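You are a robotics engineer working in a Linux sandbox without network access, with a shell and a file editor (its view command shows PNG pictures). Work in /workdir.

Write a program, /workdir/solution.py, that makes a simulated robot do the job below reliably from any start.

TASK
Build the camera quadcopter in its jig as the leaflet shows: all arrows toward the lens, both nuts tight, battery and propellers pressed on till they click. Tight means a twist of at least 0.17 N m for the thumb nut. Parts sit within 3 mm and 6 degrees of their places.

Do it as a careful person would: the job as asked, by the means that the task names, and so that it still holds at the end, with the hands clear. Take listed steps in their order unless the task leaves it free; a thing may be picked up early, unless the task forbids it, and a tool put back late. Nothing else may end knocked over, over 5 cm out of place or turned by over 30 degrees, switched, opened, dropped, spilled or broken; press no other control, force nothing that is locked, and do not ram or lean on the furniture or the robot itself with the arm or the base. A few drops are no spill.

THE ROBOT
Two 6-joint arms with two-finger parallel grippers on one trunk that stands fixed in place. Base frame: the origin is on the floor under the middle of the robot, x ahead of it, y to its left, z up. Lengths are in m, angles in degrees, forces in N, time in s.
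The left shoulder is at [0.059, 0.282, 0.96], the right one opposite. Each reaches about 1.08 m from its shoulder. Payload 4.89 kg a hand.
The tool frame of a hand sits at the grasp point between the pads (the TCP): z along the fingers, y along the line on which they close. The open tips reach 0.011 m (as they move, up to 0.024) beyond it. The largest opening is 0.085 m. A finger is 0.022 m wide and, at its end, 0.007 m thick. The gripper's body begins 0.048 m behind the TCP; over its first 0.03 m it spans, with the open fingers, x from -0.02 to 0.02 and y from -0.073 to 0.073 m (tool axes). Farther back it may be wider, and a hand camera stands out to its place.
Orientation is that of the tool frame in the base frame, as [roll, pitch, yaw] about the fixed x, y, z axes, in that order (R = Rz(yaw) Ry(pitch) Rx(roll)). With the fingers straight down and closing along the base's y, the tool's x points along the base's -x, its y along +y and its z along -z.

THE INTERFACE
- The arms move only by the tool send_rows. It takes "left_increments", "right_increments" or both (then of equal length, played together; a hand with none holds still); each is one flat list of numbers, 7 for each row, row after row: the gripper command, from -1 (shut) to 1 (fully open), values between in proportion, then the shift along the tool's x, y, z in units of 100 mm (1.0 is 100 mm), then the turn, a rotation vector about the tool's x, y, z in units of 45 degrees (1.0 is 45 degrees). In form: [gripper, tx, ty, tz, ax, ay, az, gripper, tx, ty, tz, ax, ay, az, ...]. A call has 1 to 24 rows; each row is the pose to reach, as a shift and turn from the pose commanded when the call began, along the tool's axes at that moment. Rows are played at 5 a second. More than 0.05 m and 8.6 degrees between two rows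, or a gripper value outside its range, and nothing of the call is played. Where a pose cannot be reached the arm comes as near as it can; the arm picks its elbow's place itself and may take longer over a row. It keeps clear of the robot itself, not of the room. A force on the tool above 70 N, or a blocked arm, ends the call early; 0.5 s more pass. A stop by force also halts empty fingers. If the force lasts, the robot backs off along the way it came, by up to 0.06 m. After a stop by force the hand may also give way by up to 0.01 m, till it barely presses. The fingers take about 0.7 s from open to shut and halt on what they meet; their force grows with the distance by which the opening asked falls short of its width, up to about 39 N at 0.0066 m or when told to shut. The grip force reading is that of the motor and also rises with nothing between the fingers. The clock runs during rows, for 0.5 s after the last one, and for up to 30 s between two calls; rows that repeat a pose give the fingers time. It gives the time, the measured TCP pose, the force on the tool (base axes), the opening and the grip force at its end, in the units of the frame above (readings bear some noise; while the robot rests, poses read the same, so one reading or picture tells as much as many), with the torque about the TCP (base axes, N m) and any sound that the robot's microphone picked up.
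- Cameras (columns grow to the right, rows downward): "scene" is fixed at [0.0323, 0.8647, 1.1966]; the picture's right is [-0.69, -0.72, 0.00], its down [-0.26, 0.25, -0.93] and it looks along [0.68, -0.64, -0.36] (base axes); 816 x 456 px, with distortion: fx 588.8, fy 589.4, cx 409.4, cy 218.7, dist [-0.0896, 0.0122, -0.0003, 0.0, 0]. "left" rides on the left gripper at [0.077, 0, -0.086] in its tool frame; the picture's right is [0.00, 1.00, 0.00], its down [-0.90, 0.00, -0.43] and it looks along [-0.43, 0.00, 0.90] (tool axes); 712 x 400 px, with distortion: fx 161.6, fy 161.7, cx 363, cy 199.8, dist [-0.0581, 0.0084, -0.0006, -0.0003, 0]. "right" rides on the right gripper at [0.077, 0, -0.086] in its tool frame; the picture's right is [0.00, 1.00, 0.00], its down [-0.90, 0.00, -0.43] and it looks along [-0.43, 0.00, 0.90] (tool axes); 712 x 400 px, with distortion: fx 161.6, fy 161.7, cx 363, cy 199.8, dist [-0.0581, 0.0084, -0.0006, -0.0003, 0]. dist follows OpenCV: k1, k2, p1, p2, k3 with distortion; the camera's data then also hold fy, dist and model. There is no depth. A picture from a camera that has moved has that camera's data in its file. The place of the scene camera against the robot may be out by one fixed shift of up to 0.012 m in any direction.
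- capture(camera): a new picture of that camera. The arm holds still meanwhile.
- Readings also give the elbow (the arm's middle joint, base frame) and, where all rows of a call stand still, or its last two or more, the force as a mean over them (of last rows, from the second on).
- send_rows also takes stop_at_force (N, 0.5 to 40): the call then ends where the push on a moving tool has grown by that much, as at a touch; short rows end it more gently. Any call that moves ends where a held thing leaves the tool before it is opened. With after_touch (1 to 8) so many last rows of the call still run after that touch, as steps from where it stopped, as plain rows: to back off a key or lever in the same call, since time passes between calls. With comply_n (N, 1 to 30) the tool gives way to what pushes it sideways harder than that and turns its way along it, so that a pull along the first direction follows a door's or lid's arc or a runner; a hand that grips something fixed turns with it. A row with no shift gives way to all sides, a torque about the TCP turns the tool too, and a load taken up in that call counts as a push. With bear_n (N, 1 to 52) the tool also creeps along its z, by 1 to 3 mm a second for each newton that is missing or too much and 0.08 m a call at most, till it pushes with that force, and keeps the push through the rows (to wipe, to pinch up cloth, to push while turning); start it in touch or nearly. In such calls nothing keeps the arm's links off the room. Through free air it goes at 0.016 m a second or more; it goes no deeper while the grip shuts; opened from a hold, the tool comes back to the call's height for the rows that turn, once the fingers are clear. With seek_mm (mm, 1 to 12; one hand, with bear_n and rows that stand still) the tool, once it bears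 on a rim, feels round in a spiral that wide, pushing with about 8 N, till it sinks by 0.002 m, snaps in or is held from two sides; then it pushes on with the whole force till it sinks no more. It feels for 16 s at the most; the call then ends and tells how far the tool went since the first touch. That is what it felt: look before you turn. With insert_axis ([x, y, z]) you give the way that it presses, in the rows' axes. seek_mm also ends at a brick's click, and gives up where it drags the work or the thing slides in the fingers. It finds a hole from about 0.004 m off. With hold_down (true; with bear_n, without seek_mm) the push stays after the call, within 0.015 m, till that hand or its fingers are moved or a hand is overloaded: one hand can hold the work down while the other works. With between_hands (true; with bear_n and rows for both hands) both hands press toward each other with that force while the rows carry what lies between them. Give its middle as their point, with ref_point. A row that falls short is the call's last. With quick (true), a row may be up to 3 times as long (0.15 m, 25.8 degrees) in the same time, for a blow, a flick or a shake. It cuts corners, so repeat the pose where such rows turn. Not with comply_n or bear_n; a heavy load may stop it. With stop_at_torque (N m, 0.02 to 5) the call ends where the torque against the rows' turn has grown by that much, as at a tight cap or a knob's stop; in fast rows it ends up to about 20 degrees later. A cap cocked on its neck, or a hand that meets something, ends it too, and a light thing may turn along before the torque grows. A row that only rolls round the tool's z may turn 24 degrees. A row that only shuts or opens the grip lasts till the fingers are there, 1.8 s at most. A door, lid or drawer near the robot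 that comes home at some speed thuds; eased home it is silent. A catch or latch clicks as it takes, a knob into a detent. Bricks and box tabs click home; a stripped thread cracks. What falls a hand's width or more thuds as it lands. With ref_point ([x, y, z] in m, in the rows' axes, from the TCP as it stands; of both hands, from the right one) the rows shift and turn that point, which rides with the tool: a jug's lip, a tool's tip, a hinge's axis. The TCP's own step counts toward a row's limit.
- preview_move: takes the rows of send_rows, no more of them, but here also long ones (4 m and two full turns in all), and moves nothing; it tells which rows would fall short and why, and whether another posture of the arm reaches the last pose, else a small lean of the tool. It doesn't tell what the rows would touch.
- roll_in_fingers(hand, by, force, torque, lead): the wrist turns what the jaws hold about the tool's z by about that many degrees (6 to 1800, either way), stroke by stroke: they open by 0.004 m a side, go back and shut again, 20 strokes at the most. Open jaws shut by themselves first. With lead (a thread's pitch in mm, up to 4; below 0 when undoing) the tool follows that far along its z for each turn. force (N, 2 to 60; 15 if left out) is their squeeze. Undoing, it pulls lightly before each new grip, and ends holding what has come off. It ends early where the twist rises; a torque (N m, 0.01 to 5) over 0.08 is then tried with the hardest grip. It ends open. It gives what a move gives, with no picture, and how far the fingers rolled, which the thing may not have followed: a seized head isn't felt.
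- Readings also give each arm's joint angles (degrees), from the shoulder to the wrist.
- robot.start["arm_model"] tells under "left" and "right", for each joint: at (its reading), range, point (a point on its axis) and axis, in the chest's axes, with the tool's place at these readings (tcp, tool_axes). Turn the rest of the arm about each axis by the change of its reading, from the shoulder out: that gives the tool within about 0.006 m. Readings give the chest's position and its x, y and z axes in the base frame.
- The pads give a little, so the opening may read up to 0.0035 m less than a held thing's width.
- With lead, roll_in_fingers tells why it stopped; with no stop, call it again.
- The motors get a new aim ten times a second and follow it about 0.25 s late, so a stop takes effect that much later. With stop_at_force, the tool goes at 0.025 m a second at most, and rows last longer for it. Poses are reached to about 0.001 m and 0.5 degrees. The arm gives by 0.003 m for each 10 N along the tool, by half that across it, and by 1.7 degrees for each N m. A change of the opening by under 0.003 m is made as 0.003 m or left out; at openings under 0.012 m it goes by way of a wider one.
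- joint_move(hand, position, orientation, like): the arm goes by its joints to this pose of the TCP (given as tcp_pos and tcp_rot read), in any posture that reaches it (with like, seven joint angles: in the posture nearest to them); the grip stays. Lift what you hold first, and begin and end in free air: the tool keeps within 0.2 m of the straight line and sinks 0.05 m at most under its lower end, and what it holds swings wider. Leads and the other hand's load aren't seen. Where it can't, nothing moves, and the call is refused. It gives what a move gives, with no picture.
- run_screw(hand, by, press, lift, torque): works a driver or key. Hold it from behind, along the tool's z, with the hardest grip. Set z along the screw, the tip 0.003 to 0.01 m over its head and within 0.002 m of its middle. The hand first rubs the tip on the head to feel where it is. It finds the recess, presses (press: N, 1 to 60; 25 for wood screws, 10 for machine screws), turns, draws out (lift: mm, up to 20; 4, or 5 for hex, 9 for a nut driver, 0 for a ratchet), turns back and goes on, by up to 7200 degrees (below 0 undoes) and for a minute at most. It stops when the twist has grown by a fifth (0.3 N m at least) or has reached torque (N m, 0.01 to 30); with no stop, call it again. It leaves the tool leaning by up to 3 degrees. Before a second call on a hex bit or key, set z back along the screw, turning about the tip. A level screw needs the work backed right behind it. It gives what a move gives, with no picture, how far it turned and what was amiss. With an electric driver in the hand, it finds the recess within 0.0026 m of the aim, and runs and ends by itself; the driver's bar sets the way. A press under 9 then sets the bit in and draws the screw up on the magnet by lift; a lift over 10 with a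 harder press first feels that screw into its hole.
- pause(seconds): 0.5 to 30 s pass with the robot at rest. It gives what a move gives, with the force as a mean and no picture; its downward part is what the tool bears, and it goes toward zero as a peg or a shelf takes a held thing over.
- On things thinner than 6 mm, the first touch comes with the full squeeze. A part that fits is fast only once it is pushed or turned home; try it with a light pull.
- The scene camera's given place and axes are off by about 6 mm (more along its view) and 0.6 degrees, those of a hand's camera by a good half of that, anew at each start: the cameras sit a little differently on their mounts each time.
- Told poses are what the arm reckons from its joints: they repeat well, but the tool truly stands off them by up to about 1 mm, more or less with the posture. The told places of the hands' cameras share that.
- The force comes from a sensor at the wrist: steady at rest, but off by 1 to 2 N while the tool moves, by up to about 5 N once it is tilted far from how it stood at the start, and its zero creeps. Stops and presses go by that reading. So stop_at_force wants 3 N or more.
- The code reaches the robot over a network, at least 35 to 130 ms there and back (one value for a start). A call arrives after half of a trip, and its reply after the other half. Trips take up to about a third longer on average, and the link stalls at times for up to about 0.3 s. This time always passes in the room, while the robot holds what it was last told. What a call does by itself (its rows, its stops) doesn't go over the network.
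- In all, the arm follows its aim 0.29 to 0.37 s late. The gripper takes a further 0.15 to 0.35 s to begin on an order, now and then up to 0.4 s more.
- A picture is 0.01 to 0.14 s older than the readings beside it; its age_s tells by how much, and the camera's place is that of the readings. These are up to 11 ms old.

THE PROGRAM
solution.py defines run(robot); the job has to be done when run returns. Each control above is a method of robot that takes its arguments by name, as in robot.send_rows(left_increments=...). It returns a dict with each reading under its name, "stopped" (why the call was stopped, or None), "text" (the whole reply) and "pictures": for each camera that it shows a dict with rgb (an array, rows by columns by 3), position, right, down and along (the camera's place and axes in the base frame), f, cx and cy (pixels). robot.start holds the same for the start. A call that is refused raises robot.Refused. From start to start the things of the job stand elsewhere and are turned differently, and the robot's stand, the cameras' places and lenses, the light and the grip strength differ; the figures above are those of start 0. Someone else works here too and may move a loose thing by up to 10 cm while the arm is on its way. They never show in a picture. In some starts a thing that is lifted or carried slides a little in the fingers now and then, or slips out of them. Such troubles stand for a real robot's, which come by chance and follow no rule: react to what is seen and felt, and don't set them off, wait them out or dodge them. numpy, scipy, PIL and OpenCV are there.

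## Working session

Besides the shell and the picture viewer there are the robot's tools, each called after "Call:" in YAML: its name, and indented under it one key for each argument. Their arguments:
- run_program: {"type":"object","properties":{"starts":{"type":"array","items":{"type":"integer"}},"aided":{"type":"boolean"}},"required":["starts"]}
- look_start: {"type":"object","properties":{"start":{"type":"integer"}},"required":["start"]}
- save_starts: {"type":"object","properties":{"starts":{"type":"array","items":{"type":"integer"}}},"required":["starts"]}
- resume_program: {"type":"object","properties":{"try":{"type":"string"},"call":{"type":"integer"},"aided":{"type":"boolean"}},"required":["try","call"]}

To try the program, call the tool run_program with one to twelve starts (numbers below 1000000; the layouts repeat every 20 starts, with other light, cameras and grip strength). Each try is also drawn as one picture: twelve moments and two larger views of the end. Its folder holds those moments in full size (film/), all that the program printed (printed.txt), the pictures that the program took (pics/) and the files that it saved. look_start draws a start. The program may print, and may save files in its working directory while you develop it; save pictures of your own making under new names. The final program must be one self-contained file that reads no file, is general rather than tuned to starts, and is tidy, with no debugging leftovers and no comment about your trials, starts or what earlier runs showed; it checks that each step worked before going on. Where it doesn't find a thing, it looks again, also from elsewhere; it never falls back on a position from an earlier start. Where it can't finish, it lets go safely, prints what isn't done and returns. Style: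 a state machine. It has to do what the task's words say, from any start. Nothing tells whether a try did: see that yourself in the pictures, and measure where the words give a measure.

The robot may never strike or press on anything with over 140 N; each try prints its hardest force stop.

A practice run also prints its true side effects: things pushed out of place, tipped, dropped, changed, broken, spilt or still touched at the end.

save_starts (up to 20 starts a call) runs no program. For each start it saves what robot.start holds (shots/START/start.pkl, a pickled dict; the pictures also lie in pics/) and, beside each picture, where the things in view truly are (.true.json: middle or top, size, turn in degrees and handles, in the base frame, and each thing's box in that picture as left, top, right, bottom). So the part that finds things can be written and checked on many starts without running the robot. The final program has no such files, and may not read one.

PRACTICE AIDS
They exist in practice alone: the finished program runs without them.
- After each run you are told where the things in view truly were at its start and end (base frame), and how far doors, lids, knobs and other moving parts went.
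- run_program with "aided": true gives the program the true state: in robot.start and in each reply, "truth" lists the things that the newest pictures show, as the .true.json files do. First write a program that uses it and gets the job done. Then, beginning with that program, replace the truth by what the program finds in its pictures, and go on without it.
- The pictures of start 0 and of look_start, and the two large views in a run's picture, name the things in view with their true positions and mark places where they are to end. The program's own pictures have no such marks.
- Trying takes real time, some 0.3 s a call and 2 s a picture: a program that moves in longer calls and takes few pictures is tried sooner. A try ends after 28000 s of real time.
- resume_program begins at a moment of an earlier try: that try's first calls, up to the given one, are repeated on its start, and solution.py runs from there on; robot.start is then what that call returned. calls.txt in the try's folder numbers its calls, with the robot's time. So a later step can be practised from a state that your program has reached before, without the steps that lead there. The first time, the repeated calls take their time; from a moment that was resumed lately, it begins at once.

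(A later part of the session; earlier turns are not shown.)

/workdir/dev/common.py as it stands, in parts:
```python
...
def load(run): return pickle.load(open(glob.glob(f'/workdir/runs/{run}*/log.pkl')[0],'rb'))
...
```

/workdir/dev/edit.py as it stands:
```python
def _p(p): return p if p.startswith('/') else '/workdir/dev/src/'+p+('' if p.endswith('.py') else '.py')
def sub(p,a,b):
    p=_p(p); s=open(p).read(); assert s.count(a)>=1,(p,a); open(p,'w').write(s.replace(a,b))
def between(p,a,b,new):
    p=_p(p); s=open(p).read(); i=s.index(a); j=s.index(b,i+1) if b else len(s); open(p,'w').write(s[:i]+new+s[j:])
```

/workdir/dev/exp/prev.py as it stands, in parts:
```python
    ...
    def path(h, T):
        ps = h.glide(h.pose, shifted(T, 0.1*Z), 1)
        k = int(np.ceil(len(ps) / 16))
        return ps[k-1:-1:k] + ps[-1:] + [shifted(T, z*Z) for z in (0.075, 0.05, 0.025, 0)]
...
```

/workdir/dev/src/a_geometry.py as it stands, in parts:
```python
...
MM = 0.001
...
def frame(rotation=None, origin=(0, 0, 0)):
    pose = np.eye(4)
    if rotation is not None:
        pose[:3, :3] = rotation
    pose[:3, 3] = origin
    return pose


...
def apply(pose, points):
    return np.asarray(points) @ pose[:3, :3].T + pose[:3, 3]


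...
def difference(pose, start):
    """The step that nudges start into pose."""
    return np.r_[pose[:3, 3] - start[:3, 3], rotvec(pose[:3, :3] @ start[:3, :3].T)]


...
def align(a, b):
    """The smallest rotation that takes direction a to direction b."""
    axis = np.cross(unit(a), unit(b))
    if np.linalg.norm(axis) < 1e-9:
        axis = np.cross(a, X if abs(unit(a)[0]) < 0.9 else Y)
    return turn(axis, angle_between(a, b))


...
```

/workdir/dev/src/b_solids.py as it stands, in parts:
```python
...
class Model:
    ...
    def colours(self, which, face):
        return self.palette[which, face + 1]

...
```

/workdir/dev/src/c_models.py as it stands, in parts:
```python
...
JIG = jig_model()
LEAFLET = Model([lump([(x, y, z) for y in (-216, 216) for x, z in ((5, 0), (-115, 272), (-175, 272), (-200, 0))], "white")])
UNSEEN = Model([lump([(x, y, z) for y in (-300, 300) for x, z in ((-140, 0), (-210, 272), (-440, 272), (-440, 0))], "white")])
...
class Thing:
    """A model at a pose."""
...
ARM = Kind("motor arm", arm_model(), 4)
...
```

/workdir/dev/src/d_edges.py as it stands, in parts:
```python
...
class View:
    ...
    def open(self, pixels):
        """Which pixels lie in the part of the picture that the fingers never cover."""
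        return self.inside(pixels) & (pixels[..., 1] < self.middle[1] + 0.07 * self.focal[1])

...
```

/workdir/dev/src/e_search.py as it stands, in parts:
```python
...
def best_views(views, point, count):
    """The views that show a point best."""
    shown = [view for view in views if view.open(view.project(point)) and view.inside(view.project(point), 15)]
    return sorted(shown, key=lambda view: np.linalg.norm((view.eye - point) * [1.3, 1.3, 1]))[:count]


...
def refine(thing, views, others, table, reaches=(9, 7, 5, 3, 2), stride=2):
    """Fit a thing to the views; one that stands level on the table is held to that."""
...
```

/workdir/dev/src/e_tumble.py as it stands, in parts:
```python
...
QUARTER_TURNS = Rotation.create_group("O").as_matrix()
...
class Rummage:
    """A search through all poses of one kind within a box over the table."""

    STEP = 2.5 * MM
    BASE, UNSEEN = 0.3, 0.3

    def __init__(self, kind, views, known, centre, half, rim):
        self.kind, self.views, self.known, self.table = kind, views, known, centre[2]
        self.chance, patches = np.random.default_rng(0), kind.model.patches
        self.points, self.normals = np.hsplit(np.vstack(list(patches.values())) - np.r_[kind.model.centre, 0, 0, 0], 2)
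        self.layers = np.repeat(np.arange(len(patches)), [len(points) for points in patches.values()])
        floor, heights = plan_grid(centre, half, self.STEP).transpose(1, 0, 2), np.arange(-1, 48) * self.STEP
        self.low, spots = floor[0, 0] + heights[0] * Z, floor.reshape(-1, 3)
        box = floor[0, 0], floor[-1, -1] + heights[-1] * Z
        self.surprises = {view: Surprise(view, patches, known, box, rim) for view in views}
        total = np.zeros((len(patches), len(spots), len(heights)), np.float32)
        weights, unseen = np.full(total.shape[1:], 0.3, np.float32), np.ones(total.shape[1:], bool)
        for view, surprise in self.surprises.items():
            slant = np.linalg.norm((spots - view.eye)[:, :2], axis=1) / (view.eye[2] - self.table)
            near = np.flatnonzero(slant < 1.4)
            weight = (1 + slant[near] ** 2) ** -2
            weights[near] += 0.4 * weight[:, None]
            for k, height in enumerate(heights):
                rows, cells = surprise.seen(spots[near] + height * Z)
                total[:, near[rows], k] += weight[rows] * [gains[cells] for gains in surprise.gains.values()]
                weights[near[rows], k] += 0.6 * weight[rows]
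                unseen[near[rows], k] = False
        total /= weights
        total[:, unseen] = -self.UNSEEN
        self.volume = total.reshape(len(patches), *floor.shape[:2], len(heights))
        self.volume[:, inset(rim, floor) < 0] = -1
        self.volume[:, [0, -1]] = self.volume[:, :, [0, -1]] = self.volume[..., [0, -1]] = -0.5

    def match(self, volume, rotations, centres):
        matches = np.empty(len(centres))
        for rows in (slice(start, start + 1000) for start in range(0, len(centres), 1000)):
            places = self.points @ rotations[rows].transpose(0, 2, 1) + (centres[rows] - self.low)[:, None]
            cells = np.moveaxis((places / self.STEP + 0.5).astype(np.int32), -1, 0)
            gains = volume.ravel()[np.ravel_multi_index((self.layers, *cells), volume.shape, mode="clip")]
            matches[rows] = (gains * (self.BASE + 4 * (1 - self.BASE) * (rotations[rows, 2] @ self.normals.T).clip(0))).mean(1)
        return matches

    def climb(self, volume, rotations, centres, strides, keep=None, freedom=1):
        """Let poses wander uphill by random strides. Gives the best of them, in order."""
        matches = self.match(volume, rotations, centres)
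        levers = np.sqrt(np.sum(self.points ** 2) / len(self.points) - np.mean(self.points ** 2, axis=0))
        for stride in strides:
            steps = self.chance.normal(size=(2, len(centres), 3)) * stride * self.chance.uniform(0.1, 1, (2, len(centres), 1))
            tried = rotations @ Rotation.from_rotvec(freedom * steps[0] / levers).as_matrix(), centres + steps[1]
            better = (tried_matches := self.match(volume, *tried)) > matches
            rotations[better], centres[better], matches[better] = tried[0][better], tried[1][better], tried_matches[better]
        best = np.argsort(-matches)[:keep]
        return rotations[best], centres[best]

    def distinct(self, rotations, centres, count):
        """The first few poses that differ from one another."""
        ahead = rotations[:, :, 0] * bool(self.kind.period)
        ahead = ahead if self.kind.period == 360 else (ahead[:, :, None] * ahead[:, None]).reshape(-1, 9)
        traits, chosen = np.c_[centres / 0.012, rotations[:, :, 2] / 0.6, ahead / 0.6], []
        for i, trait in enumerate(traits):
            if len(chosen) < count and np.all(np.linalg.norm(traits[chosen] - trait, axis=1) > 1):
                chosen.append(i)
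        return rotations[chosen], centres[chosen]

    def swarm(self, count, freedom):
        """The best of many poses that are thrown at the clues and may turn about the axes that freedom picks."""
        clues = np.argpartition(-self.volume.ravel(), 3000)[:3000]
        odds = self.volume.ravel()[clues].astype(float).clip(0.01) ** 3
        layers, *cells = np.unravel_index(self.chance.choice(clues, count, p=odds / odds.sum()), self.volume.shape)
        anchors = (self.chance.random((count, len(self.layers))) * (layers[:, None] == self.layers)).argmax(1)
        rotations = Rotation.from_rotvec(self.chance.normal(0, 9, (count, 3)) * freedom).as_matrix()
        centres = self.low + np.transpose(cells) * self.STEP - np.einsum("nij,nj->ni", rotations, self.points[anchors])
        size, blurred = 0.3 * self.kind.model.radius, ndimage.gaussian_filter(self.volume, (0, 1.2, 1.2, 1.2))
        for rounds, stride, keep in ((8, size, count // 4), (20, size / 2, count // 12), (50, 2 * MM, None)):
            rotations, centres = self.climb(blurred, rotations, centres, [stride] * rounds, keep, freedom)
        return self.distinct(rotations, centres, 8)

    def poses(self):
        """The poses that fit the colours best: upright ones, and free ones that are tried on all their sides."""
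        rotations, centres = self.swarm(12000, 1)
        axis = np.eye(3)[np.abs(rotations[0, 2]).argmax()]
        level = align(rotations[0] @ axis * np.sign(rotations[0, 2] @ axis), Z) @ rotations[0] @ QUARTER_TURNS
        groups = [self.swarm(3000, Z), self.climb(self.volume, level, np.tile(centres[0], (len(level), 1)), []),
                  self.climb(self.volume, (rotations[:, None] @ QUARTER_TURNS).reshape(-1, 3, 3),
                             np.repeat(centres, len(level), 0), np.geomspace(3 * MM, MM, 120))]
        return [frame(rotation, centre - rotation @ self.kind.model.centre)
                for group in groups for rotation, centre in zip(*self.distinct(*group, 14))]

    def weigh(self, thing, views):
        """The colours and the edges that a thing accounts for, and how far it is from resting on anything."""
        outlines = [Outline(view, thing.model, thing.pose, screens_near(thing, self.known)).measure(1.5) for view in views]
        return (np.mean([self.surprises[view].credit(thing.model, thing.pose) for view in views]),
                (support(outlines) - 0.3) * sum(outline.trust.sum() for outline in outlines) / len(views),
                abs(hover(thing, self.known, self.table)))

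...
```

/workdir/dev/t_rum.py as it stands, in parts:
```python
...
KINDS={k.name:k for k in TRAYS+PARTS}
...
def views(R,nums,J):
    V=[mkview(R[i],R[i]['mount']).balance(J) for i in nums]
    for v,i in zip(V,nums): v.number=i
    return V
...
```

```bash
cd /workdir; export OMP_NUM_THREADS=1; cp -r dev/src dev/src_bak_2050; python - <<'E'
import sys; sys.path[:0]=['/workdir/dev']
from edit import *
f='e_tumble.py'
sub(f,'''    BASE, UNSEEN = 0.3, 0.3
''','''    BASE, UNSEEN, KEEP = 0.4, 0.7, 40
''')
sub(f,'''    def match(self, volume, rotations, centres):
''','''    def match(self, volume, rotations, centres, slope):
        """How well poses fit the colours, their upturned faces above all. The long axis should not rise by more than slope."""
''')
sub(f,'''        return matches

    def climb(self, volume, rotations, centres, strides, keep=None, freedom=1):''','''        return matches - 2 * (abs(rotations[:, 2, 0]) - slope).clip(0)

    def climb(self, volume, rotations, centres, strides, keep=None, freedom=1, slope=1):''')
sub(f,'matches = self.match(volume, rotations, centres)\n','matches = self.match(volume, rotations, centres, slope)\n')
sub(f,'self.match(volume, *tried))','self.match(volume, *tried, slope))')
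sub(f,'def swarm(self, count, freedom):','def swarm(self, count, freedom, slope=1):')
sub(f,'''[stride] * rounds, keep, freedom)
        return self.distinct(rotations, centres, 8)''','''[stride] * rounds, keep, freedom, slope)
        return rotations, centres''')
between(f,'    def poses(self):','    def weigh(self','''    def all_sides(self, rotations, centres, slope=1):
        """The best poses that are found from a few others, each turned onto all its sides."""
        return self.climb(self.volume, (rotations[:, None] @ QUARTER_TURNS).reshape(-1, 3, 3),
                          np.repeat(centres, len(QUARTER_TURNS), 0), np.geomspace(3 * MM, MM, 120), slope=slope)

    def poses(self):
        """The poses that fit the colours best: upright ones, free ones and, for a long part, those that lie flat."""
        rotations, centres = self.distinct(*self.swarm(12000, 1), 8)
        axis = np.eye(3)[np.abs(rotations[0, 2]).argmax()]
        level = align(rotations[0] @ axis * np.sign(rotations[0, 2] @ axis), Z) @ rotations[0] @ QUARTER_TURNS
        groups = [(self.swarm(3000, Z), 8), (self.climb(self.volume, level, np.tile(centres[0], (len(level), 1)), []), 14),
                  (self.all_sides(rotations, centres), 14)]
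        if self.kind is ARM:
            flat = self.swarm(12000, 1, 0.42)
            groups += [(flat, self.KEEP), (self.all_sides(*self.distinct(*flat, 8), 0.42), 20)]
        self.sizes = [len(self.distinct(*group, count)[0]) for group, count in groups]  # DEV
        return [frame(rotation, centre - rotation @ self.kind.model.centre)
                for group, count in groups for rotation, centre in zip(*self.distinct(*group, count))]

''')
E
cat dev/edit.py; sed -n '/def poses/,/def best/p' dev/src/e_tumble.py | head -40
cat > /tmp/x4.py <<'E'
import sys; sys.path[:0]=['/workdir/dev']
from t_rum import *
import re,os
bad=[l.split()[0] for l in open('/tmp/base_arm.txt') if 'BAD' in l and os.path.exists('/tmp/cases/'+l.split()[0]+'.pkl')]
k,n=map(int,sys.argv[1].split('/'))
for nm in bad[k::n]:
    name,true,ck,R=pickle.load(open(f'/tmp/cases/{nm}.pkl','rb')); kind=KINDS[name]
    un=lambda L:[Thing(KINDS[n].model if n in KINDS else LEAFLET,T,KINDS.get(n)) for n,T,q in L]
    known=[Thing(JIG,ck['jig'])]+un(ck['fixtures']+ck['seated']+ck['loose']); V=views(R,range(len(R)),ck['jig']); c=apply(true,kind.model.centre); t0=time.time()
    r=Rummage(kind,V,known,np.r_[c[:2]+.01,ck['jig'][2,3]],1.5*kind.model.radius+.03,ck['rim'])
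    P=r.poses(); t1=time.time(); hits=[]
    def ang(t): return np.degrees(np.linalg.norm(difference(t.pose,true)[3:]))
    ok=lambda t: ang(t)<25 and np.linalg.norm(t.centre-c)<.006
    d=np.array([np.abs(apply(p,kind.model.vertices)-apply(true,kind.model.vertices)).max()/MM for p in P])
    for i in np.argsort(d)[:6]:
        vs=best_views(V,apply(P[i],kind.model.centre),5)
        t=refine(Thing(kind.model,P[i],kind),vs,known,r.table,(6,4,3,2,1.5))
        hits.append('%d:%.0f%s'%(i,d[i],'*' if t and ok(t) else ''))
    print(nm[8:],r.sizes,' '.join(hits),'%.0fs'%(t1-t0),flush=True)
E
(python /tmp/x4.py 0/2 & python /tmp/x4.py 1/2; wait)
```

```text
def _p(p): return p if p.startswith('/') else '/workdir/dev/src/'+p+('' if p.endswith('.py') else '.py')
def sub(p,a,b):
    p=_p(p); s=open(p).read(); assert s.count(a)>=1,(p,a); open(p,'w').write(s.replace(a,b))
def between(p,a,b,new):
    p=_p(p); s=open(p).read(); i=s.index(a); j=s.index(b,i+1) if b else len(s); open(p,'w').write(s[:i]+new+s[j:])
    def poses(self):
        """The poses that fit the colours best: upright ones, free ones and, for a long part, those that lie flat."""
        rotations, centres = self.distinct(*self.swarm(12000, 1), 8)
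        axis = np.eye(3)[np.abs(rotations[0, 2]).argmax()]
        level = align(rotations[0] @ axis * np.sign(rotations[0, 2] @ axis), Z) @ rotations[0] @ QUARTER_TURNS
        groups = [(self.swarm(3000, Z), 8), (self.climb(self.volume, level, np.tile(centres[0], (len(level), 1)), []), 14),
                  (self.all_sides(rotations, centres), 14)]
        if self.kind is ARM:
            flat = self.swarm(12000, 1, 0.42)
            groups += [(flat, self.KEEP), (self.all_sides(*self.distinct(*flat, 8), 0.42), 20)]
        self.sizes = [len(self.distinct(*group, count)[0]) for group, count in groups]  # DEV
        return [frame(rotation, centre - rotation @ self.kind.model.centre)
                for group, count in groups for rotation, centre in zip(*self.distinct(*group, count))]

    def weigh(self, thing, views):
        """The colours and the edges that a thing accounts for, and how far it is from resting on anything."""
        outlines = [Outline(view, thing.model, thing.pose, screens_near(thing, self.known)).measure(1.5) for view in views]
        return (np.mean([self.surprises[view].credit(thing.model, thing.pose) for view in views]),
                (support(outlines) - 0.3) * sum(outline.trust.sum() for outline in outlines) / len(views),
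                abs(hover(thing, self.known, self.table)))

    def best(self, hints):
044_206_X78 [8, 14, 14, 40, 20] 32:60 94:86 35:87 93:89 91:92 84:94 2s
044_206_53 [3, 14, 14, 40, 20] 52:9* 25:10* 81:10* 88:16* 42:17 22:22 3s
044_212_62 [4, 14, 14, 32, 20] 28:11* 69:13 38:14 29:14 47:16* 59:16* 3s
044_211_58 [5, 14, 14, 40, 20] 77:6* 63:8* 29:12* 48:12* 73:16* 25:16* 3s
045_214_46 [3, 14, 14, 40, 20] 55:13* 53:17* 28:19 69:20 44:21 37:22 3s
045_214_125 [8, 14, 14, 40, 20] 83:16* 71:18* 28:20* 38:24 76:26 0:29* 2s
045_215_138 [8, 14, 14, 40, 20] 93:24 51:28 86:30 73:31 55:33 36:34 3s
045_215_126 [5, 14, 14, 40, 20] 2:34 66:37 79:37 44:38 69:40 85:40 3s
045_217_X64 [5, 14, 14, 40, 20] 59:11* 50:13* 70:26 92:40 91:45 72:49 2s
045_217_X101 [3, 14, 14, 40, 20] 46:11* 83:21* 75:23* 51:24* 66:30 70:30 3s
045_217_X73 [4, 14, 14, 40, 20] 53:17 49:20 60:26 91:34 70:35 89:36 2s
045_217_X68 [5, 14, 14, 40, 20] 47:14* 66:18* 92:23 72:26 89:34 88:37 2s
045_220_48 [3, 14, 14, 40, 20] 39:5* 45:18 34:18* 37:19 81:19 22:20* 3s
045_218_86 [4, 14, 14, 40, 20] 72:3* 44:7* 18:12* 43:12* 64:17* 80:17 2s
045_220_77 [5, 14, 14, 40, 20] 42:10* 47:10* 24:11* 50:15* 78:18* 77:18 3s
```

```bash
cd /workdir/dev; export OMP_NUM_THREADS=1; (python t_cases.py run 0/2 motor > /tmp/r0.txt & python t_cases.py run 1/2 motor > /tmp/r1.txt; wait); cat /tmp/r0.txt /tmp/r1.txt | grep -v '^rummage' | sort > /tmp/new_arm.txt; grep -c ' ok ' /tmp/new_arm.txt; grep BAD /tmp/new_arm.txt; echo; grep BAD /tmp/base_arm.txt | cut -d' ' -f1 | tr '\n' ' '; tail -3 /tmp/new_arm.txt
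```

```text
38
motorar_044_206_X78 t14 BAD 0.00/0.00 None 4s
motorar_045_215_126 t44 BAD 0.00/0.00 None 11s
motorar_045_215_138 t131 BAD 0.00/0.00 None 12s

motorar_044_206_172 motorar_044_206_53 motorar_044_206_X74 motorar_044_206_X78 motorar_044_211_58 motorar_044_212_62 motorar_045_214_125 motorar_045_214_46 motorar_045_215_126 motorar_045_215_138 motorar_045_217_X101 motorar_045_217_X64 motorar_045_217_X68 motorar_045_217_X73 motorar_045_218_86 motorar_045_220_48 motorar_045_220_77 motorar_045_220_48 t25 ok  2.03/0.00 None 10s
motorar_045_220_58 t0 ok  2.78/1.98 t29 a29 10s
motorar_045_220_77 t23 ok  2.73/0.00 None 11s
```

```bash
cd /workdir/dev; export OMP_NUM_THREADS=1; R='speed|flight|deck|clamp|green|orange|spacer|thumb|battery'; (python t_cases.py run 0/2 "$R" > /tmp/r0.txt & python t_cases.py run 1/2 "$R" > /tmp/r1.txt; wait); cat /tmp/r0.txt /tmp/r1.txt | grep -v '^rummage' | sort > /tmp/new_rest.txt; grep -c ' ok ' /tmp/new_rest.txt; grep BAD /tmp/new_rest.txt
```

```text
136
flightc_041_224_109 t90 BAD 0.00/2.58 t0 a90 4s
flightc_041_224_99 t155 BAD 2.40/2.67 t88 a117 5s
flightc_045_215_223 t91 BAD 0.00/2.34 t76 a117 5s
flightc_045_220_156 t0 BAD 2.50/2.70 t180 a180 5s
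spacers_044_211_189 t13 BAD 0.00/0.00 None 3s
spacers_044_211_206 t11 BAD 0.00/0.00 None 3s
spacers_044_211_229 t17 BAD 0.00/0.00 None 3s
spacers_044_211_252 t3 BAD 0.00/0.00 None 2s
```

```bash
cd /workdir; cat dev/src/j_look.py; cat /tmp/v10.py; head -30 dev/t_rum.py
```

```text
from i_plan import *  # DEV


# ---------------------------------------------------------------- looking round

SLIDING = (np.array([1, 0.3, 2]) * MM, (0.2, 3, 0.3))


def facing(direction):
    """Fingers down, with the camera looking along this direction."""
    return turn(Z, np.degrees(np.arctan2(direction[1], direction[0]))) @ DOWN


def upright(tool):
    """The nearest rotation to the tool's with the fingers no more than 20 degrees from straight down."""
    lean = 180 - tilt(tool)
    return tool[:3, :3] if lean < 20 else turn(np.cross(tool[:3, 2], -Z), lean - 20) @ tool[:3, :3]


class Lookout:
    """Takes pictures with the hands' cameras and keeps the world up to date with them."""

    def __init__(self, world, planner):
        self.world, self.planner, self.landings = world, planner, {}

    def find_jig(self):
        for ahead, lean in ((0.65, 12), (0.75, 20), (0.55, 5)):
            views = []
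            for hand in sorted(self.world.hands, key=lambda hand: hand.pose[1, 3] * hand.outward):
                hand.move(frame(turn(Y, -lean) @ DOWN, (ahead, 0.19 * hand.outward, 1.02)), pace=2)
                views.append(hand.look())
            pose, match = find_jig(views)
            if match > 0.45:
                self.world.jig, self.world.fixtures = Thing(JIG, pose), [Thing(UNSEEN, pose)]
                return True
        return False

    def circle_jig(self, hand):
        """Views of the jig from several sides."""
        centre, views = self.world.jig.pose[:3, 3], []
        radial = unit((centre - hand.base) * [1, 1, 0])
        for yaw, short, height, lean in ((-80, 0.05, 0.17, 0), (0, 0.15, 0.15, 25), (0, 0.04, 0.19, 0),
                                         (70, 0.1, 0.17, 15), (140, 0.03, 0.16, 0)):
            ahead = turn(Z, yaw * hand.outward) @ radial
            views += self.world.observe(hand, centre, centre - short * ahead + height * Z,
                                        turn(np.cross(ahead, Z), lean) @ facing(ahead), 0.07)
        return views

    def sweep(self, hand, shift=0.0):
        """Views of the hand's half of the table: one past the leaflet to its far edge, the others from above."""
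        spots = [self.world.jig.pose[:3, 3] + (ahead + shift / 2, (aside + shift) * hand.outward, 0)
                 for row, aside in enumerate((0.44, 0.27, 0.09)) for ahead in (0.15, -0.01, -0.17)[::-1 if row % 2 else 1]]
        views = self.world.observe(hand, spots[0] + 0.3 * X, spots[0] + 0.22 * Z, facing(X))
        for spot in spots:
            views += self.world.observe(hand, spot, spot + 0.2 * Z, facing(X), 0.06)
        return views

    def touch_table(self, hand, views):
        """The table's height, felt at a bare spot near the jig."""
        world = self.world
        plan = Plan(views, world.jig.pose[:3, 3], (0.22, 0.4), 5 * MM)
        spots = plan.grid[ndimage.distance_transform_edt(np.pad(plan.layer("table", 0) > 0.6, 1))[1:-1, 1:-1] * plan.step > 0.034]
        spots = spots[np.argsort(np.linalg.norm(spots - world.jig.pose[:3, 3] + 0.1 * X, axis=1))]
        for spot in spots[::10][:4]:
            hand.opening = 22 * MM
            tool = frame(facing(spot - hand.base), spot + tip_reach(hand.opening) * Z)
            if hand.reaches(shifted(tool, 0.07 * Z)):
                world.travel(hand, shifted(tool, 0.05 * Z))
                touched = (hand.feel(shifted(tool, 4 * MM * Z), -Z, 5 * MM, 4)
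                           or hand.feel(shifted(tool, -5 * MM * Z), -Z, 0.5 * MM, 3))
                note("touch", hand.side, (hand.pose[:3, 3] - tool[:3, 3]) / MM, hand.force, hand.width / MM)  # DEV
                height = hand.pose[2, 3] - tip_reach(hand.width)
                hand.move(shifted(tool, 0.05 * Z))
                if touched and abs(height - world.table) < 3 * MM:
                    return height
        return world.table

    def calibrate(self, hand, first):
        """Learn how the hand's camera sits. Gives the views taken, which cover the hand's half of the table."""
        world, agreed = self.world, self.world.jig.pose
        close = self.circle_jig(hand)
        world.jig.pose, hand.mount, match = calibrate(close, agreed, hand.mount, 10 * MM)
        note("calibrated", hand.side, world.jig.pose[:3, 3] / MM, mmdeg(difference(hand.mount, np.eye(4))), match)  # DEV
        if match < 0.35:
            world.jig.pose, hand.mount = agreed, np.eye(4)
            raise Setback(f"the {hand.side} camera does not show the jig as it should")
        views = close + self.sweep(hand)
        felt = shifted(world.jig.pose, (self.touch_table(hand, views) - world.table) * Z)
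        felt, hand.mount, match = calibrate(close, felt, hand.mount, 0.003 * MM)
        note("felt", hand.side, felt[:3, 3] / MM, mmdeg(difference(hand.mount, np.eye(4))), match)  # DEV
        world.jig.pose = frame(turn(Z, heading(felt)), felt[:3, 3]) if first else agreed
        hand.bias = world.jig.pose[:3, 3] - felt[:3, 3]
        hand.pose = shifted(hand.pose, hand.bias)
        for view in views:
            view.tool, view.screens = shifted(view.tool, hand.bias), [(model, shifted(pose, hand.bias)) for model, pose in view.screens]
            view.remount(hand.mount)
        return views

    def map_table(self, views):
        """Find the table's rim, the leaflet, the wall and the trays."""
        world = self.world
        plan = Plan(views, apply(world.jig.pose, (-0.12, 0, 0)), (0.38, 0.63), 5 * MM)
        tabletop = plan.tabletop()
        pose, match = find_leaflet(views, world.jig.pose)
        world.fixtures = [Thing(LEAFLET, pose)] if match > 0.35 else world.fixtures
        world.rim, world.wall = tabletop.equations, max(tabletop.max_bound[0], world.cloud(world.fixtures)[:, 0].max())
        for kind in TRAYS:
            world.fixtures += search(kind, 1, plan, world.things(), world.rim)
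        for rest in (tray for tray in world.fixtures if tray.kind is REST):
            showing = best_views(views, rest.centre, 6)
            rest.pose = max((rest.pose @ frame(turn(Z, yaw)) for yaw in SQUARE),
                            key=lambda pose: support([Outline(view, RAILS, pose).measure(2) for view in showing], 1.2))

    def missing(self, kind):
        return kind.count - sum(thing.kind is kind for thing in self.world.things())

    def hints(self, kind):
        """Poses at which a part of this kind may well lie: under its last fall, on a seat that is due, or caught on its guides."""
        return self.landings.get(kind, []) + [shifted(step.place(self.world), share * step.entry * Z)
                                              for step in self.planner.due() if step.kind is kind for share in (0, 0.4, 0.75)]

    def follow_fall(self, part, pose):
        """Forget where a part lay that has fallen from this pose, and note where it would land if it fell straight."""
        world, part.pose = self.world, pose
        world.loose.remove(part)
        while (gap := hover(part, world.things(), world.table)) > MM:
            part.pose = shifted(part.pose, -min(gap, 0.02) * Z)
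        self.landings[part.kind] = [shifted(part.pose, np.array([x, y, -3]) * MM) for x in (-7, 0, 7) for y in (-7, 0, 7)]

    def nearest_hand(self, point):
        return min(self.world.hands, key=lambda hand: np.linalg.norm(hand.base - point) + 0.1 * np.linalg.norm(hand.pose[:3, 3] - point))

    def scan_table(self, views, undisturbed=False):
        """Find the missing parts in views of the whole table; for those that don't stand upright, follow up their colours."""
        world = self.world
        plan = Plan(views, apply(world.jig.pose, (-0.09, 0, 0)), (0.33, 0.6))
        for kind in filter(self.missing, PARTS):
            for thing in search(kind, self.missing(kind), plan, world.things(), world.rim):
                thing.doubtful = not undisturbed or tilt(thing.pose) > ASKEW
                world.loose += [thing] * (thing.quality > PLAUSIBLE)
        for kind in filter(self.missing, PARTS):
            spots = plan.clues(kind, [thing for thing in world.things() if thing.kind not in TRAYS], world.rim)
            spots.insert(len(spots) * undisturbed, world.jig.pose[:3, 3])
            for spot in spots:
                if self.missing(kind):
                    self.look_round(self.nearest_hand(spot), spot)

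    def find_parts(self, views, centre, half):
        """Add to the world those missing parts that the views show round a point: first the upright, then the others."""
        world, plan, hints = self.world, Plan(views, centre, half), {}
        for kind in filter(self.missing, PARTS):
            found = search(kind, self.missing(kind), plan, world.things(), world.rim)
            hints[kind] = [thing.pose for thing in found] + self.hints(kind)
            for thing in found:
                thing.doubtful = True
                world.loose += [thing] * (thing.quality > SURE)
        for kind in PARTS:
            for _ in range(self.missing(kind)):
                thing = Rummage(kind, views, world.things(), centre, half, world.rim).best(hints[kind])
                if not thing:
                    break
                thing.doubtful = True
                world.loose.append(thing)

    def close_views(self, hand, part, like, count, height=0.125):
        views, size = [], min(part.model.radius, 0.04)
        for ahead, aside in ((0.015, 0.03), (0.04, -0.03), (-0.005, -0.01), (0.02, -0.11), (0.02, 0.11))[:count]:
            eye = part.centre + like @ (ahead, aside, 0) + height * Z
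            views += self.world.observe(hand, part.centre, eye, like, size, 0.14)
        return views

    def examine(self, part):
        """Look at a part from several sides to learn which way up it lies. It is forgotten if it isn't there."""
        world, part.doubtful = self.world, False
        hand = self.nearest_hand(part.centre)
        views = self.close_views(hand, part, facing(part.centre - hand.base), 5, 0.14)
        if len(views) > 1:
            centre, half = np.r_[part.centre[:2], world.table], 1.5 * part.model.radius + 0.03
            found = Rummage(part.kind, views, world.things(part), centre, half, world.rim).best([part.pose] + self.hints(part.kind))
            if found:
                part.pose, part.quality = found.pose, found.quality
                note("examined", part.kind.name, part.centre / MM, tilt(part.pose), part.quality, len(views))  # DEV
                show(views, part.model, part.pose, screens_near(part, world.things()))  # DEV
                if part.kind is BATTERY:
                    self.read_print(hand, part)
            else:
                world.loose.remove(part)
                self.look_round(hand, part.centre)

    def read_print(self, hand, battery):
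        """Tell the battery's top from its bottom, which looks much the same: the bold print on its sides lies nearer the top."""
        world, bolder = self.world, 0.0
        for side in (side for side in (-1, 1) if side * battery.pose[2, 1] > -0.4):
            lines = apply(battery.pose, np.array([[(x, 14.6 * side, z) for x in range(-22, 23)] for z in (18, 15.5, 7.2, 4.7)]) * MM)
            eye = battery.centre + 0.18 * unit(side * battery.pose[:3, 1] * [1, 1, 0] + 1.1 * Z)
            for view in world.observe(hand, battery.centre, eye, facing(battery.centre - hand.base), 0.03, 0.08):
                shown = ~view.hidden(lines.reshape(-1, 3), screens_near(battery, world.things())).reshape(4, -1).any(0)
                if shown.sum() > 10:
                    light = np.log(sample(view.smooth, view.project(lines))[:, shown, :2].mean(2) / SHADES + 6)
                    upper, lower = np.median(abs(light[:, 4:] + light[:, :-4] - 2 * light[:, 2:-2]).reshape(2, -1), axis=1)
                    bolder += (upper - lower) * shown.mean()
                    note("print", side, shown.sum(), upper, lower)  # DEV
        if bolder < 0:
            battery.pose = battery.pose @ frame(turn(X, 180), 2 * battery.model.centre)

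    def remeasure(self, part, views):
        """Bring a loose part's pose up to date. False if the views don't show it there."""
        world = self.world
        others = world.things(part)
        tried = [refine(Thing(part.model, part.pose @ lookalike, part.kind), views, others, world.table, (7, 5, 3, 2, 1.5), 1)
                 for lookalike in part.kind.lookalikes]
        best = max(tried, key=lambda thing: thing.quality)
        note("remeasure", part.kind.name, len(views), [round(t.quality, 2) for t in tried], mmdeg(difference(best.pose, part.pose)), tilt(best.pose))  # DEV
        shown = best.quality > np.clip(0.8 * part.quality, DOUBTFUL, PLAUSIBLE) and fits_in(best, [], world.table)
        if shown:
            note("grounded", hover(best, others, world.table) / MM)  # DEV
            part.pose, part.quality = grounded(best, others, world.table).pose, best.quality
        return shown

    def inspect(self, hand, part, like):
        """Measure a loose part and its neighbours from near by. False, and the part forgotten, if it is not there."""
        world = self.world
        views = self.close_views(hand, part, like, 2 if tilt(part.pose) < 1 else 3)
        if not views:
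            raise Setback(f"the {hand.side} camera can't get near the {part.kind.name}")
        if not self.remeasure(part, views):
            world.loose.remove(part)
            self.look_round(hand, part.centre)
            return False
        show(views, part.model, part.pose, screens_near(part, world.things()))  # DEV
        for other in world.loose:
            near = other is not part and other.gap(part.centre[None])[0] < 0.045
            if near and len(best_views(views, other.centre, 2)) == 2:
                self.remeasure(other, views)
        return True

    def look_round(self, hand, centre):
        """Look for missing parts in the surroundings of a point."""
        world, views, centre = self.world, [], np.r_[centre[:2], self.world.table]
        like = facing(centre - hand.base)
        height = 0.24 if np.linalg.norm(centre - world.jig.pose[:3, 3]) < 0.2 else 0.2
        for i, j in CORNERS:
            spot = centre + like @ (0.06 * i, 0.06 * j, 0)
            views += world.observe(hand, spot, spot + height * Z, like, 0.06)
        self.find_parts(views, centre, 0.17)

    def look_everywhere(self, shift):
        """Search the whole table for the parts that are missing, or no longer where they were."""
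        world, views = self.world, []
        for hand in world.hands:
            views += self.sweep(hand, shift)
        for part in list(world.loose):
            showing = best_views(views, part.centre, 5)
            if len(showing) > 1 and not self.remeasure(part, showing):
                world.loose.remove(part)
        self.scan_table(views)

    def learn_hold(self, hand, level):
        """See how the part just gripped sits in the fingers, and how it looks there."""
        model, view = hand.load.model, hand.look().balance(self.world.jig.pose)
        spread = (np.array([0.15, 0.3, 0.1]) * MM, (0.1, 0.1, 0.5)) if level else (np.array([0.5, 0.3, 0.5]) * MM, (1, 1.5, 1.5))
        nominal = hand.hold  # DEV
        hand.hold = fit(model, hand.hold, [view.aboard()], (4, 3, 2, 1.5), spread)[0]
        hand.sight, outlines = fit(model, hand.hold, [view.aboard()], (3, 2, 1.5), SLIDING)
        note("hold", mmdeg(difference(hand.hold @ (m := frame(origin=model.centre)), nominal @ m)), "sight", mmdeg(difference(hand.sight @ m, nominal @ m)), quality(outlines))  # DEV
        show([view], model, view.tool @ hand.hold)  # DEV
        return quality(outlines)

    def watch_hold(self, hand, views):
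        """Follow a slide of the held part in the fingers. Gives how far its farthest point has moved."""
        model, aboard = hand.load.model, [view.aboard() for view in views]
        tip = frame(origin=(tip_reach(hand.width) - 4 * MM) * Z)
        slides = [tip @ frame(turn(Y, pitch), drop * MM * Z) @ inverse(tip) for pitch in (0, -12, 12) for drop in (0, 4, 8)]
        fits = [fit(model, slide @ hand.sight, aboard, (4, 3, 2, 1.5), SLIDING) for slide in slides]
        merits = [quality(outlines) * (1 if rank else 1.2) for rank, (_, outlines) in enumerate(fits)]
        sight = fits[np.argmax(merits)][0]
        before, after = (apply(pose, model.vertices) for pose in (hand.sight, sight))
        pixels = np.linalg.norm(aboard[0].project(after) - aboard[0].project(before), axis=1).mean()
        note("slide", mmdeg(difference(sight @ (m := frame(origin=model.centre)), hand.sight @ m)), "px", pixels, np.array(merits))  # DEV
        show(views[-1:], model, views[-1].tool @ sight)  # DEV
        if pixels < 1:
            return 0.0
        hand.hold, hand.sight = sight @ inverse(hand.sight) @ hand.hold, sight
        return np.linalg.norm(after - before, axis=1).max()

    def views_beside(self, hand, hover):
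        """Views of a seat from both sides of a hover over it, past the held part."""
        world, views = self.world, []
        cloud = world.cloud(world.things(hand.load), hover[:3, 3], 0.35)
        for side in sorted((1, -1), key=lambda side: side * hover[:3, 1] @ (hover[:3, 3] - hand.pose[:3, 3])):
            poses = [shifted(hover, unit(hover[:3, 0] * [1, 1, 0]) * -back + hover[:3, 1] * side * aside + rise * Z)
                     for aside, back, rise in itertools.product((0.028, 0.012, 0), (0.035, 0), (0, 0.015, 0.03))]
            pose = next((pose for pose in poses if hand.reaches(pose) and world.clearance(hand, pose, cloud, 6 * MM) > 4 * MM), hover)
            world.travel(hand, pose, settle=2)
            views.append(hand.look().balance(world.jig.pose))
        return views

    def measure_seat(self, step, views, part, pose):
        """How a step's seat has to be moved to agree with views that also show a part, at a pose for each view."""
        world = self.world
        if step.carrier:
            anchors, model, place = [step.carrier.part], ARM.model, step.carrier.part.pose
        else:
            anchors, place = [world.jig] + [thing for thing in world.seated if thing.kind is not ARM and thing is not part], world.jig.pose
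            model = Model([solid.moved(inverse(place) @ thing.pose) for thing in anchors for solid in thing.model.solids])
        screens = screens_near(Thing(model, place), world.things(part, *anchors))
        views = [copy.copy(view) for view in views]
        for view in views:
            view.screens = view.screens + [(part.model, pose(view))]
        seen, outlines = fit(model, place, views, (4, 3, 2, 1.5), (np.array([2, 2, 0.3]) * MM, (0.03, 0.03, 1.5)), screens)
        note("seat", mmdeg(difference(seen @ step.seat, place @ step.seat)), support(outlines))  # DEV
        show(views, model, seen, screens)  # DEV
        return seen @ inverse(place)

    def measure_fit(self, step, views, part, nominal):
        """Where the views show a step's seat and the part that should lie on it, and how well they show the part."""
        seat = self.measure_seat(step, views, part, lambda view: part.pose) @ nominal
        screens = screens_near(part, self.world.things())
        snug = (0.3 * MM, 0.4)
        trials = [(seat, snug, 1.15), (seat, (3 * MM, 4), 1.0)] + [(seat @ other, snug, 1.07) for other in part.kind.lookalikes[1:]]
        fits = [(*fit(part.model, pose, views, (5, 4, 3, 2, 1.5), spread, screens), favour) for pose, spread, favour in trials]
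        pose, outlines, _ = max(fits, key=lambda fitted: fitted[2] * quality(fitted[1]))
        note("verify", mmdeg(difference(pose @ (m := frame(origin=part.model.centre)), seat @ m)), quality(outlines), np.array([quality(f[1]) for f in fits]))  # DEV
        show(views, part.model, pose, screens)  # DEV
        return seat, pose, quality(outlines)

    def measure_swing(self, step, views, part, seat):
        """How far a seat on a motor stands aside of its place in the jig: the arms have play on their pins."""
        place = self.measure_seat(step.carrier, views, part, lambda view: part.pose) @ step.place(self.world)
        note("swing", (inverse(place) @ seat)[:3, 3] / MM)  # DEV
        return place[:3, 1] * (place[:3, 1] @ (seat[:3, 3] - place[:3, 3]))
import sys; sys.path[:0]=['/workdir/dev']
from t_rum import *
from k_job import *
from fake import Fake
import a_geometry
def world_of(run,n):
    ck,jig,fx,se,lo=state(run,n); r=Fake(0,[]); w=World([Hand(r,s,Ear()) for s in('left','right')])
    w.jig,w.fixtures,w.seated,w.loose,w.rim,w.wall=jig,fx,se,lo,ck['rim'],ck['wall']; P=Planner(w)
    for s,i in zip(P.steps,ck['steps']): s.part=None if i is None else se[i]
    return w,P,Lookout(w,P)
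run='044_start211'; R=load(run); w,P,L=world_of(run,1187)
b=next(t for t in w.loose if t.kind is BATTERY); print(b.centre,tilt(b.pose))
hand=L.nearest_hand(b.centre)
def obs(hand,target,eye,like,size=0,give=.3):
    tool=w.viewpoint(hand,target,eye,like,size,give)
    print('view',tool is not None and ((tool@CAMERA)[:3,3]-eye).round(3), tool is not None and bool(w.route(hand,tool)))
    i=min(range(len(R)-60,len(R)),key=lambda i:np.linalg.norm((R[i]['tool']@CAMERA)[:3,3]-eye))
    return views(R,[i],w.jig.pose)
w.observe=obs; L.read_print(hand,b); print(tilt(b.pose),LOG[-3:])
w,P,L=world_of('044_start206',219); a=Thing(ARM.model,np.eye(4),ARM); w.loose.append(a)
pose=frame(turn(Z,-45)); pose[:3,3]=np.array([.726,.032,.804])-apply(pose,np.array([80,0,5])*MM)
L.follow_fall(a,pose); print(len(L.hints(ARM)),a.centre)
R=load('044_start206'); n=len(w.loose); L.find_parts(views(R,range(78,82),w.jig.pose),w.jig.pose[:3,3],.17); print([(t.kind.name,t.centre,t.quality,tilt(t.pose)) for t in w.loose[n:]])
"""t_rum.py RUN CK KINDPREFIX a-b [x y half] : rummage on recorded pictures"""
import sys; sys.path[:0]=['/workdir/dev']
from common import *
from f_jig import *
import d_edges
cv2.setNumThreads(1)
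KINDS={k.name:k for k in TRAYS+PARTS}
def state(run,n):
    ck=pickle.load(open(glob.glob(f'/workdir/runs/{run}*/ck{n}.pkl')[0],'rb'))
    un=lambda L:[Thing(KINDS[n].model if n in KINDS else LEAFLET,T,KINDS.get(n)) for n,T,q in L]
    return ck,Thing(JIG,ck['jig']),un(ck['fixtures']),un(ck['seated']),un(ck['loose'])
def views(R,nums,J):
    V=[mkview(R[i],R[i]['mount']).balance(J) for i in nums]
    for v,i in zip(V,nums): v.number=i
    return V
def pics(V,t,known,n=4):
    out=[]
    for v in best_views(V,t.centre,n):
        im=overlay(v,[Outline(v,t.model,t.pose,screens_near(t,known)).measure(2)],max(2,min(8,.25/t.model.radius))); out.append(im)
    return out+[Image.new('RGB',(9,9))]*(n-len(out))
if __name__=='__main__':
    run,n,name,rng=sys.argv[1:5]; R=load(run); ck,jig,fx,se,lo=state(run,n)
    kind=next(k for k in PARTS if k.name.startswith(name)); a,b=map(int,rng.split('-'))
    V=views(R,range(a,b+1),jig.pose)
    c=np.r_[np.mean([v.eye for v in V],0)[:2],jig.pose[2,3]]; half=.17
    if len(sys.argv)>5: c[:2]=list(map(float,sys.argv[5:7])); half=float(sys.argv[7])
    same=[t for t in lo if t.kind is kind]
    if len(same)==kind.count-sum(t.kind is kind for t in se): lo.remove(min(same,key=lambda t:np.linalg.norm(t.centre-c)))
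    known=[jig]+fx+se+lo
    t=time.time(); r=Rummage(kind,V,known,c,half,ck['rim']); t1=time.time(); best=r.best(); print('%.1f %.1f s'%(t1-t,time.time()-t1))
```

```bash
cd /workdir/dev; export OMP_NUM_THREADS=1; head -5 common.py; rm -rf /tmp/bl; mkdir -p /tmp/bl; cp -r src_bak_1950 /tmp/bl/src; sed 's#/workdir/dev/src#/tmp/bl/src#' common.py > /tmp/bl/common.py; sed "s#'/workdir/dev'#'/tmp/bl','/workdir/dev'#" t_rum.py > /tmp/bl/t_rum.py; cp t_cases.py /tmp/bl/; cd /tmp/bl; R='041_224_109|045_215_223|spacers_044_211|041_224_99'; (python t_cases.py run 0/2 "$R"  & python t_cases.py run 1/2 "$R"; wait) | grep -v ^rumm; grep -E "spacers_044_211|flightc_045_215|flightc_041_224" /tmp/new_rest.txt
```

```text
import sys,pickle,glob,json,time; sys.path[:0]=['/workdir/dev','/workdir/dev/src']
from d_edges import *
from PIL import Image, ImageDraw
np.set_printoptions(precision=3,suppress=True,linewidth=200)
def load(run): return pickle.load(open(glob.glob(f'/workdir/runs/{run}*/log.pkl')[0],'rb'))
flightc_041_224_109 t90 ok  2.65/2.25 t90 a180 4s
flightc_041_224_99 t155 BAD 0.00/2.52 t175 a99 4s
spacers_044_211_189 t13 BAD 0.00/0.00 None 2s
flightc_045_215_223 t91 ok  2.68/2.25 t178 a87 5s
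spacers_044_211_229 t17 BAD 0.00/0.00 None 3s
spacers_044_211_206 t11 BAD 0.00/0.00 None 2s
spacers_044_211_291 t74 ok  2.66/1.88 t75 a32 2s
spacers_044_211_252 t3 BAD 0.00/0.00 None 2s
spacers_044_211_313 t90 ok  2.69/1.62 t58 a32 2s
spacers_044_211_301 t0 ok  2.78/0.00 None 2s
spacers_044_211_323 t0 ok  2.78/0.00 None 2s
flightc_041_224_109 t90 BAD 0.00/2.58 t0 a90 4s
flightc_041_224_119 t0 ok  2.78/2.34 t179 a179 4s
flightc_041_224_99 t155 BAD 2.40/2.67 t88 a117 5s
flightc_045_215_211 t92 ok  2.63/1.67 t106 a99 5s
flightc_045_215_223 t91 BAD 0.00/2.34 t76 a117 5s
flightc_045_215_235 t93 ok  2.70/1.67 t0 a93 4s
flightc_045_215_245 t0 ok  2.78/1.82 t83 a84 4s
flightc_045_215_96 t91 ok  2.67/2.25 t87 a179 4s
spacers_044_211_189 t13 BAD 0.00/0.00 None 3s
spacers_044_211_206 t11 BAD 0.00/0.00 None 3s
spacers_044_211_229 t17 BAD 0.00/0.00 None 3s
spacers_044_211_252 t3 BAD 0.00/0.00 None 2s
spacers_044_211_291 t74 ok  2.66/1.22 t26 a48 2s
spacers_044_211_301 t0 ok  2.78/0.00 None 3s
spacers_044_211_313 t90 ok  2.68/0.00 None 2s
spacers_044_211_323 t0 ok  2.78/1.18 t25 a26 2s
```

```bash
cd /workdir; export OMP_NUM_THREADS=1; sed -i 's/^k,n=.*/k,n=0,1; Rummage.BASE,Rummage.UNSEEN=eval(sys.argv[1]); out=[]/; s/^    print(nm.*/    out.append(sum("*" in h for h in hits))/' /tmp/x4.py; echo 'print(sys.argv[1],out,sum(o>0 for o in out))' >> /tmp/x4.py; (for p in 1,0 0.7,0.7 0.4,0; do python /tmp/x4.py $p; done & for p in 1,0.7 1,0.3 0.4,0.7; do python /tmp/x4.py $p; done; wait)
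```

```text
1,0 [0, 0, 0, 1, 1, 3, 1, 4, 0, 0, 1, 0, 1, 2, 4] 9
0.4,0.7 [4, 0, 6, 3, 4, 2, 0, 0, 4, 2, 2, 0, 5, 3, 5] 11
0.7,0.7 [5, 0, 6, 4, 5, 1, 0, 0, 3, 2, 2, 1, 6, 4, 5] 12
0.4,0 [3, 0, 0, 3, 0, 2, 0, 0, 1, 0, 2, 1, 3, 5, 4] 9
Traceback (most recent call last):
  File "/tmp/x4.py", line 17, in <module>
    t=refine(Thing(kind.model,P[i],kind),vs,known,r.table,(6,4,3,2,1.5))
  File "/workdir/dev/src/e_search.py", line 170, in refine
    pose, outlines = fit(model, guess, views, reaches, (10 * MM, 15), screens, stride)
                     ~~~^^^^^^^^^^^^^^^^^^^^^^^^^^^^^^^^^^^^^^^^^^^^^^^^^^^^^^^^^^^^^^
  File "/workdir/dev/src/d_edges.py", line 240, in fit
    jacobian = np.vstack([o.jacobian(about) for o in outlines])
    return _nx.concatenate(arrs, 0, dtype=dtype, casting=casting)
           ~~~~~~~~~~~~~~~^^^^^^^^^^^^^^^^^^^^^^^^^^^^^^^^^^^^^^^
ValueError: need at least one array to concatenate
Traceback (most recent call last):
  File "/tmp/x4.py", line 17, in <module>
    t=refine(Thing(kind.model,P[i],kind),vs,known,r.table,(6,4,3,2,1.5))
  File "/workdir/dev/src/e_search.py", line 170, in refine
    pose, outlines = fit(model, guess, views, reaches, (10 * MM, 15), screens, stride)
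                     ~~~^^^^^^^^^^^^^^^^^^^^^^^^^^^^^^^^^^^^^^^^^^^^^^^^^^^^^^^^^^^^^^
  File "/workdir/dev/src/d_edges.py", line 240, in fit
    jacobian = np.vstack([o.jacobian(about) for o in outlines])
ValueError: need at least one array to concatenate
```

```bash
cd /workdir; export OMP_NUM_THREADS=1; python - <<'E'
import sys; sys.path[:0]=['/workdir/dev']
from edit import *
f='e_tumble.py'
sub(f,'''    BASE, UNSEEN, KEEP = 0.4, 0.7, 40
''','')
sub(f,'''        total[:, unseen] = -self.UNSEEN
        self.volume = total.reshape(len(patches), *floor.shape[:2], len(heights))
''','''        self.volume = total.reshape(len(patches), *floor.shape[:2], len(heights))
        self.unseen = unseen.reshape(self.volume.shape[1:])
''')
between(f,'    def match(self','    def distinct(','''    def match(self, volume, rotations, centres, flat):
        """How well poses fit the colours. If they are to lie flat, their slope counts too, and their upturned faces most."""
        matches = np.empty(len(centres))
        for rows in (slice(start, start + 1000) for start in range(0, len(centres), 1000)):
            places = self.points @ rotations[rows].transpose(0, 2, 1) + (centres[rows] - self.low)[:, None]
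            cells = np.moveaxis((places / self.STEP + 0.5).astype(np.int32), -1, 0)
            gains = volume.ravel()[np.ravel_multi_index((self.layers, *cells), volume.shape, mode="clip")]
            matches[rows] = (gains * (0.6 + 1.6 * (rotations[rows, 2] @ self.normals.T).clip(0)) if flat else gains).mean(1)
        return matches - 2 * flat * (abs(rotations[:, 2, 0]) - 0.42).clip(0)

    def climb(self, volume, rotations, centres, strides, keep=None, freedom=1, flat=False):
        """Let poses wander uphill by random strides. Gives the best of them, in order."""
        volume = volume - np.float32(0.7 * flat) * self.unseen
        matches = self.match(volume, rotations, centres, flat)
        levers = np.sqrt(np.sum(self.points ** 2) / len(self.points) - np.mean(self.points ** 2, axis=0))
        for stride in strides:
            steps = self.chance.normal(size=(2, len(centres), 3)) * stride * self.chance.uniform(0.1, 1, (2, len(centres), 1))
            tried = rotations @ Rotation.from_rotvec(freedom * steps[0] / levers).as_matrix(), centres + steps[1]
            better = (tried_matches := self.match(volume, *tried, flat)) > matches
            rotations[better], centres[better], matches[better] = tried[0][better], tried[1][better], tried_matches[better]
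        best = np.argsort(-matches)[:keep]
        return rotations[best], centres[best]

''')
sub(f,'def swarm(self, count, freedom, slope=1):','def swarm(self, count, freedom, flat=False):')
sub(f,'keep, freedom, slope)','keep, freedom, flat)')
sub(f,'def all_sides(self, rotations, centres, slope=1):','def all_sides(self, rotations, centres, flat=False):')
sub(f,'120), slope=slope)','120), flat=flat)')
sub(f,'''upright ones, free ones and, for a long part, those that lie flat."""''','''upright ones, free ones and, as a dark arm hardly shows on the jig, flat ones."""''')
sub(f,'''            flat = self.swarm(12000, 1, 0.42)
            groups += [(flat, self.KEEP), (self.all_sides(*self.distinct(*flat, 8), 0.42), 20)]
        self.sizes = [len(self.distinct(*group, count)[0]) for group, count in groups]  # DEV
''','''            lying_flat = self.swarm(12000, 1, flat=True)
            groups += [(lying_flat, 40), (self.all_sides(*self.distinct(*lying_flat, 8), flat=True), 20)]
''')
E
cd dev; R='motor|041_224_109|045_215_223'; (python t_cases.py run 0/2 $R > /tmp/r0.txt & python t_cases.py run 1/2 $R > /tmp/r1.txt; wait); cat /tmp/r0.txt /tmp/r1.txt | grep -v '^rummage' | sort > /tmp/new_arm.txt; grep -c ' ok ' /tmp/new_arm.txt; grep -E 'BAD|flight' /tmp/new_arm.txt
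```

```text
39
flightc_041_224_109 t90 ok  2.65/2.25 t90 a180 4s
flightc_045_215_223 t91 ok  2.68/2.25 t178 a87 5s
motorar_044_206_53 t57 BAD 2.02/2.42 t56 a177 12s
motorar_044_206_X78 t14 BAD 0.00/0.00 None 5s
motorar_045_215_126 t44 BAD 0.00/2.38 t118 a162 12s
motorar_045_215_138 t131 BAD 0.00/1.89 t117 a27 12s
```

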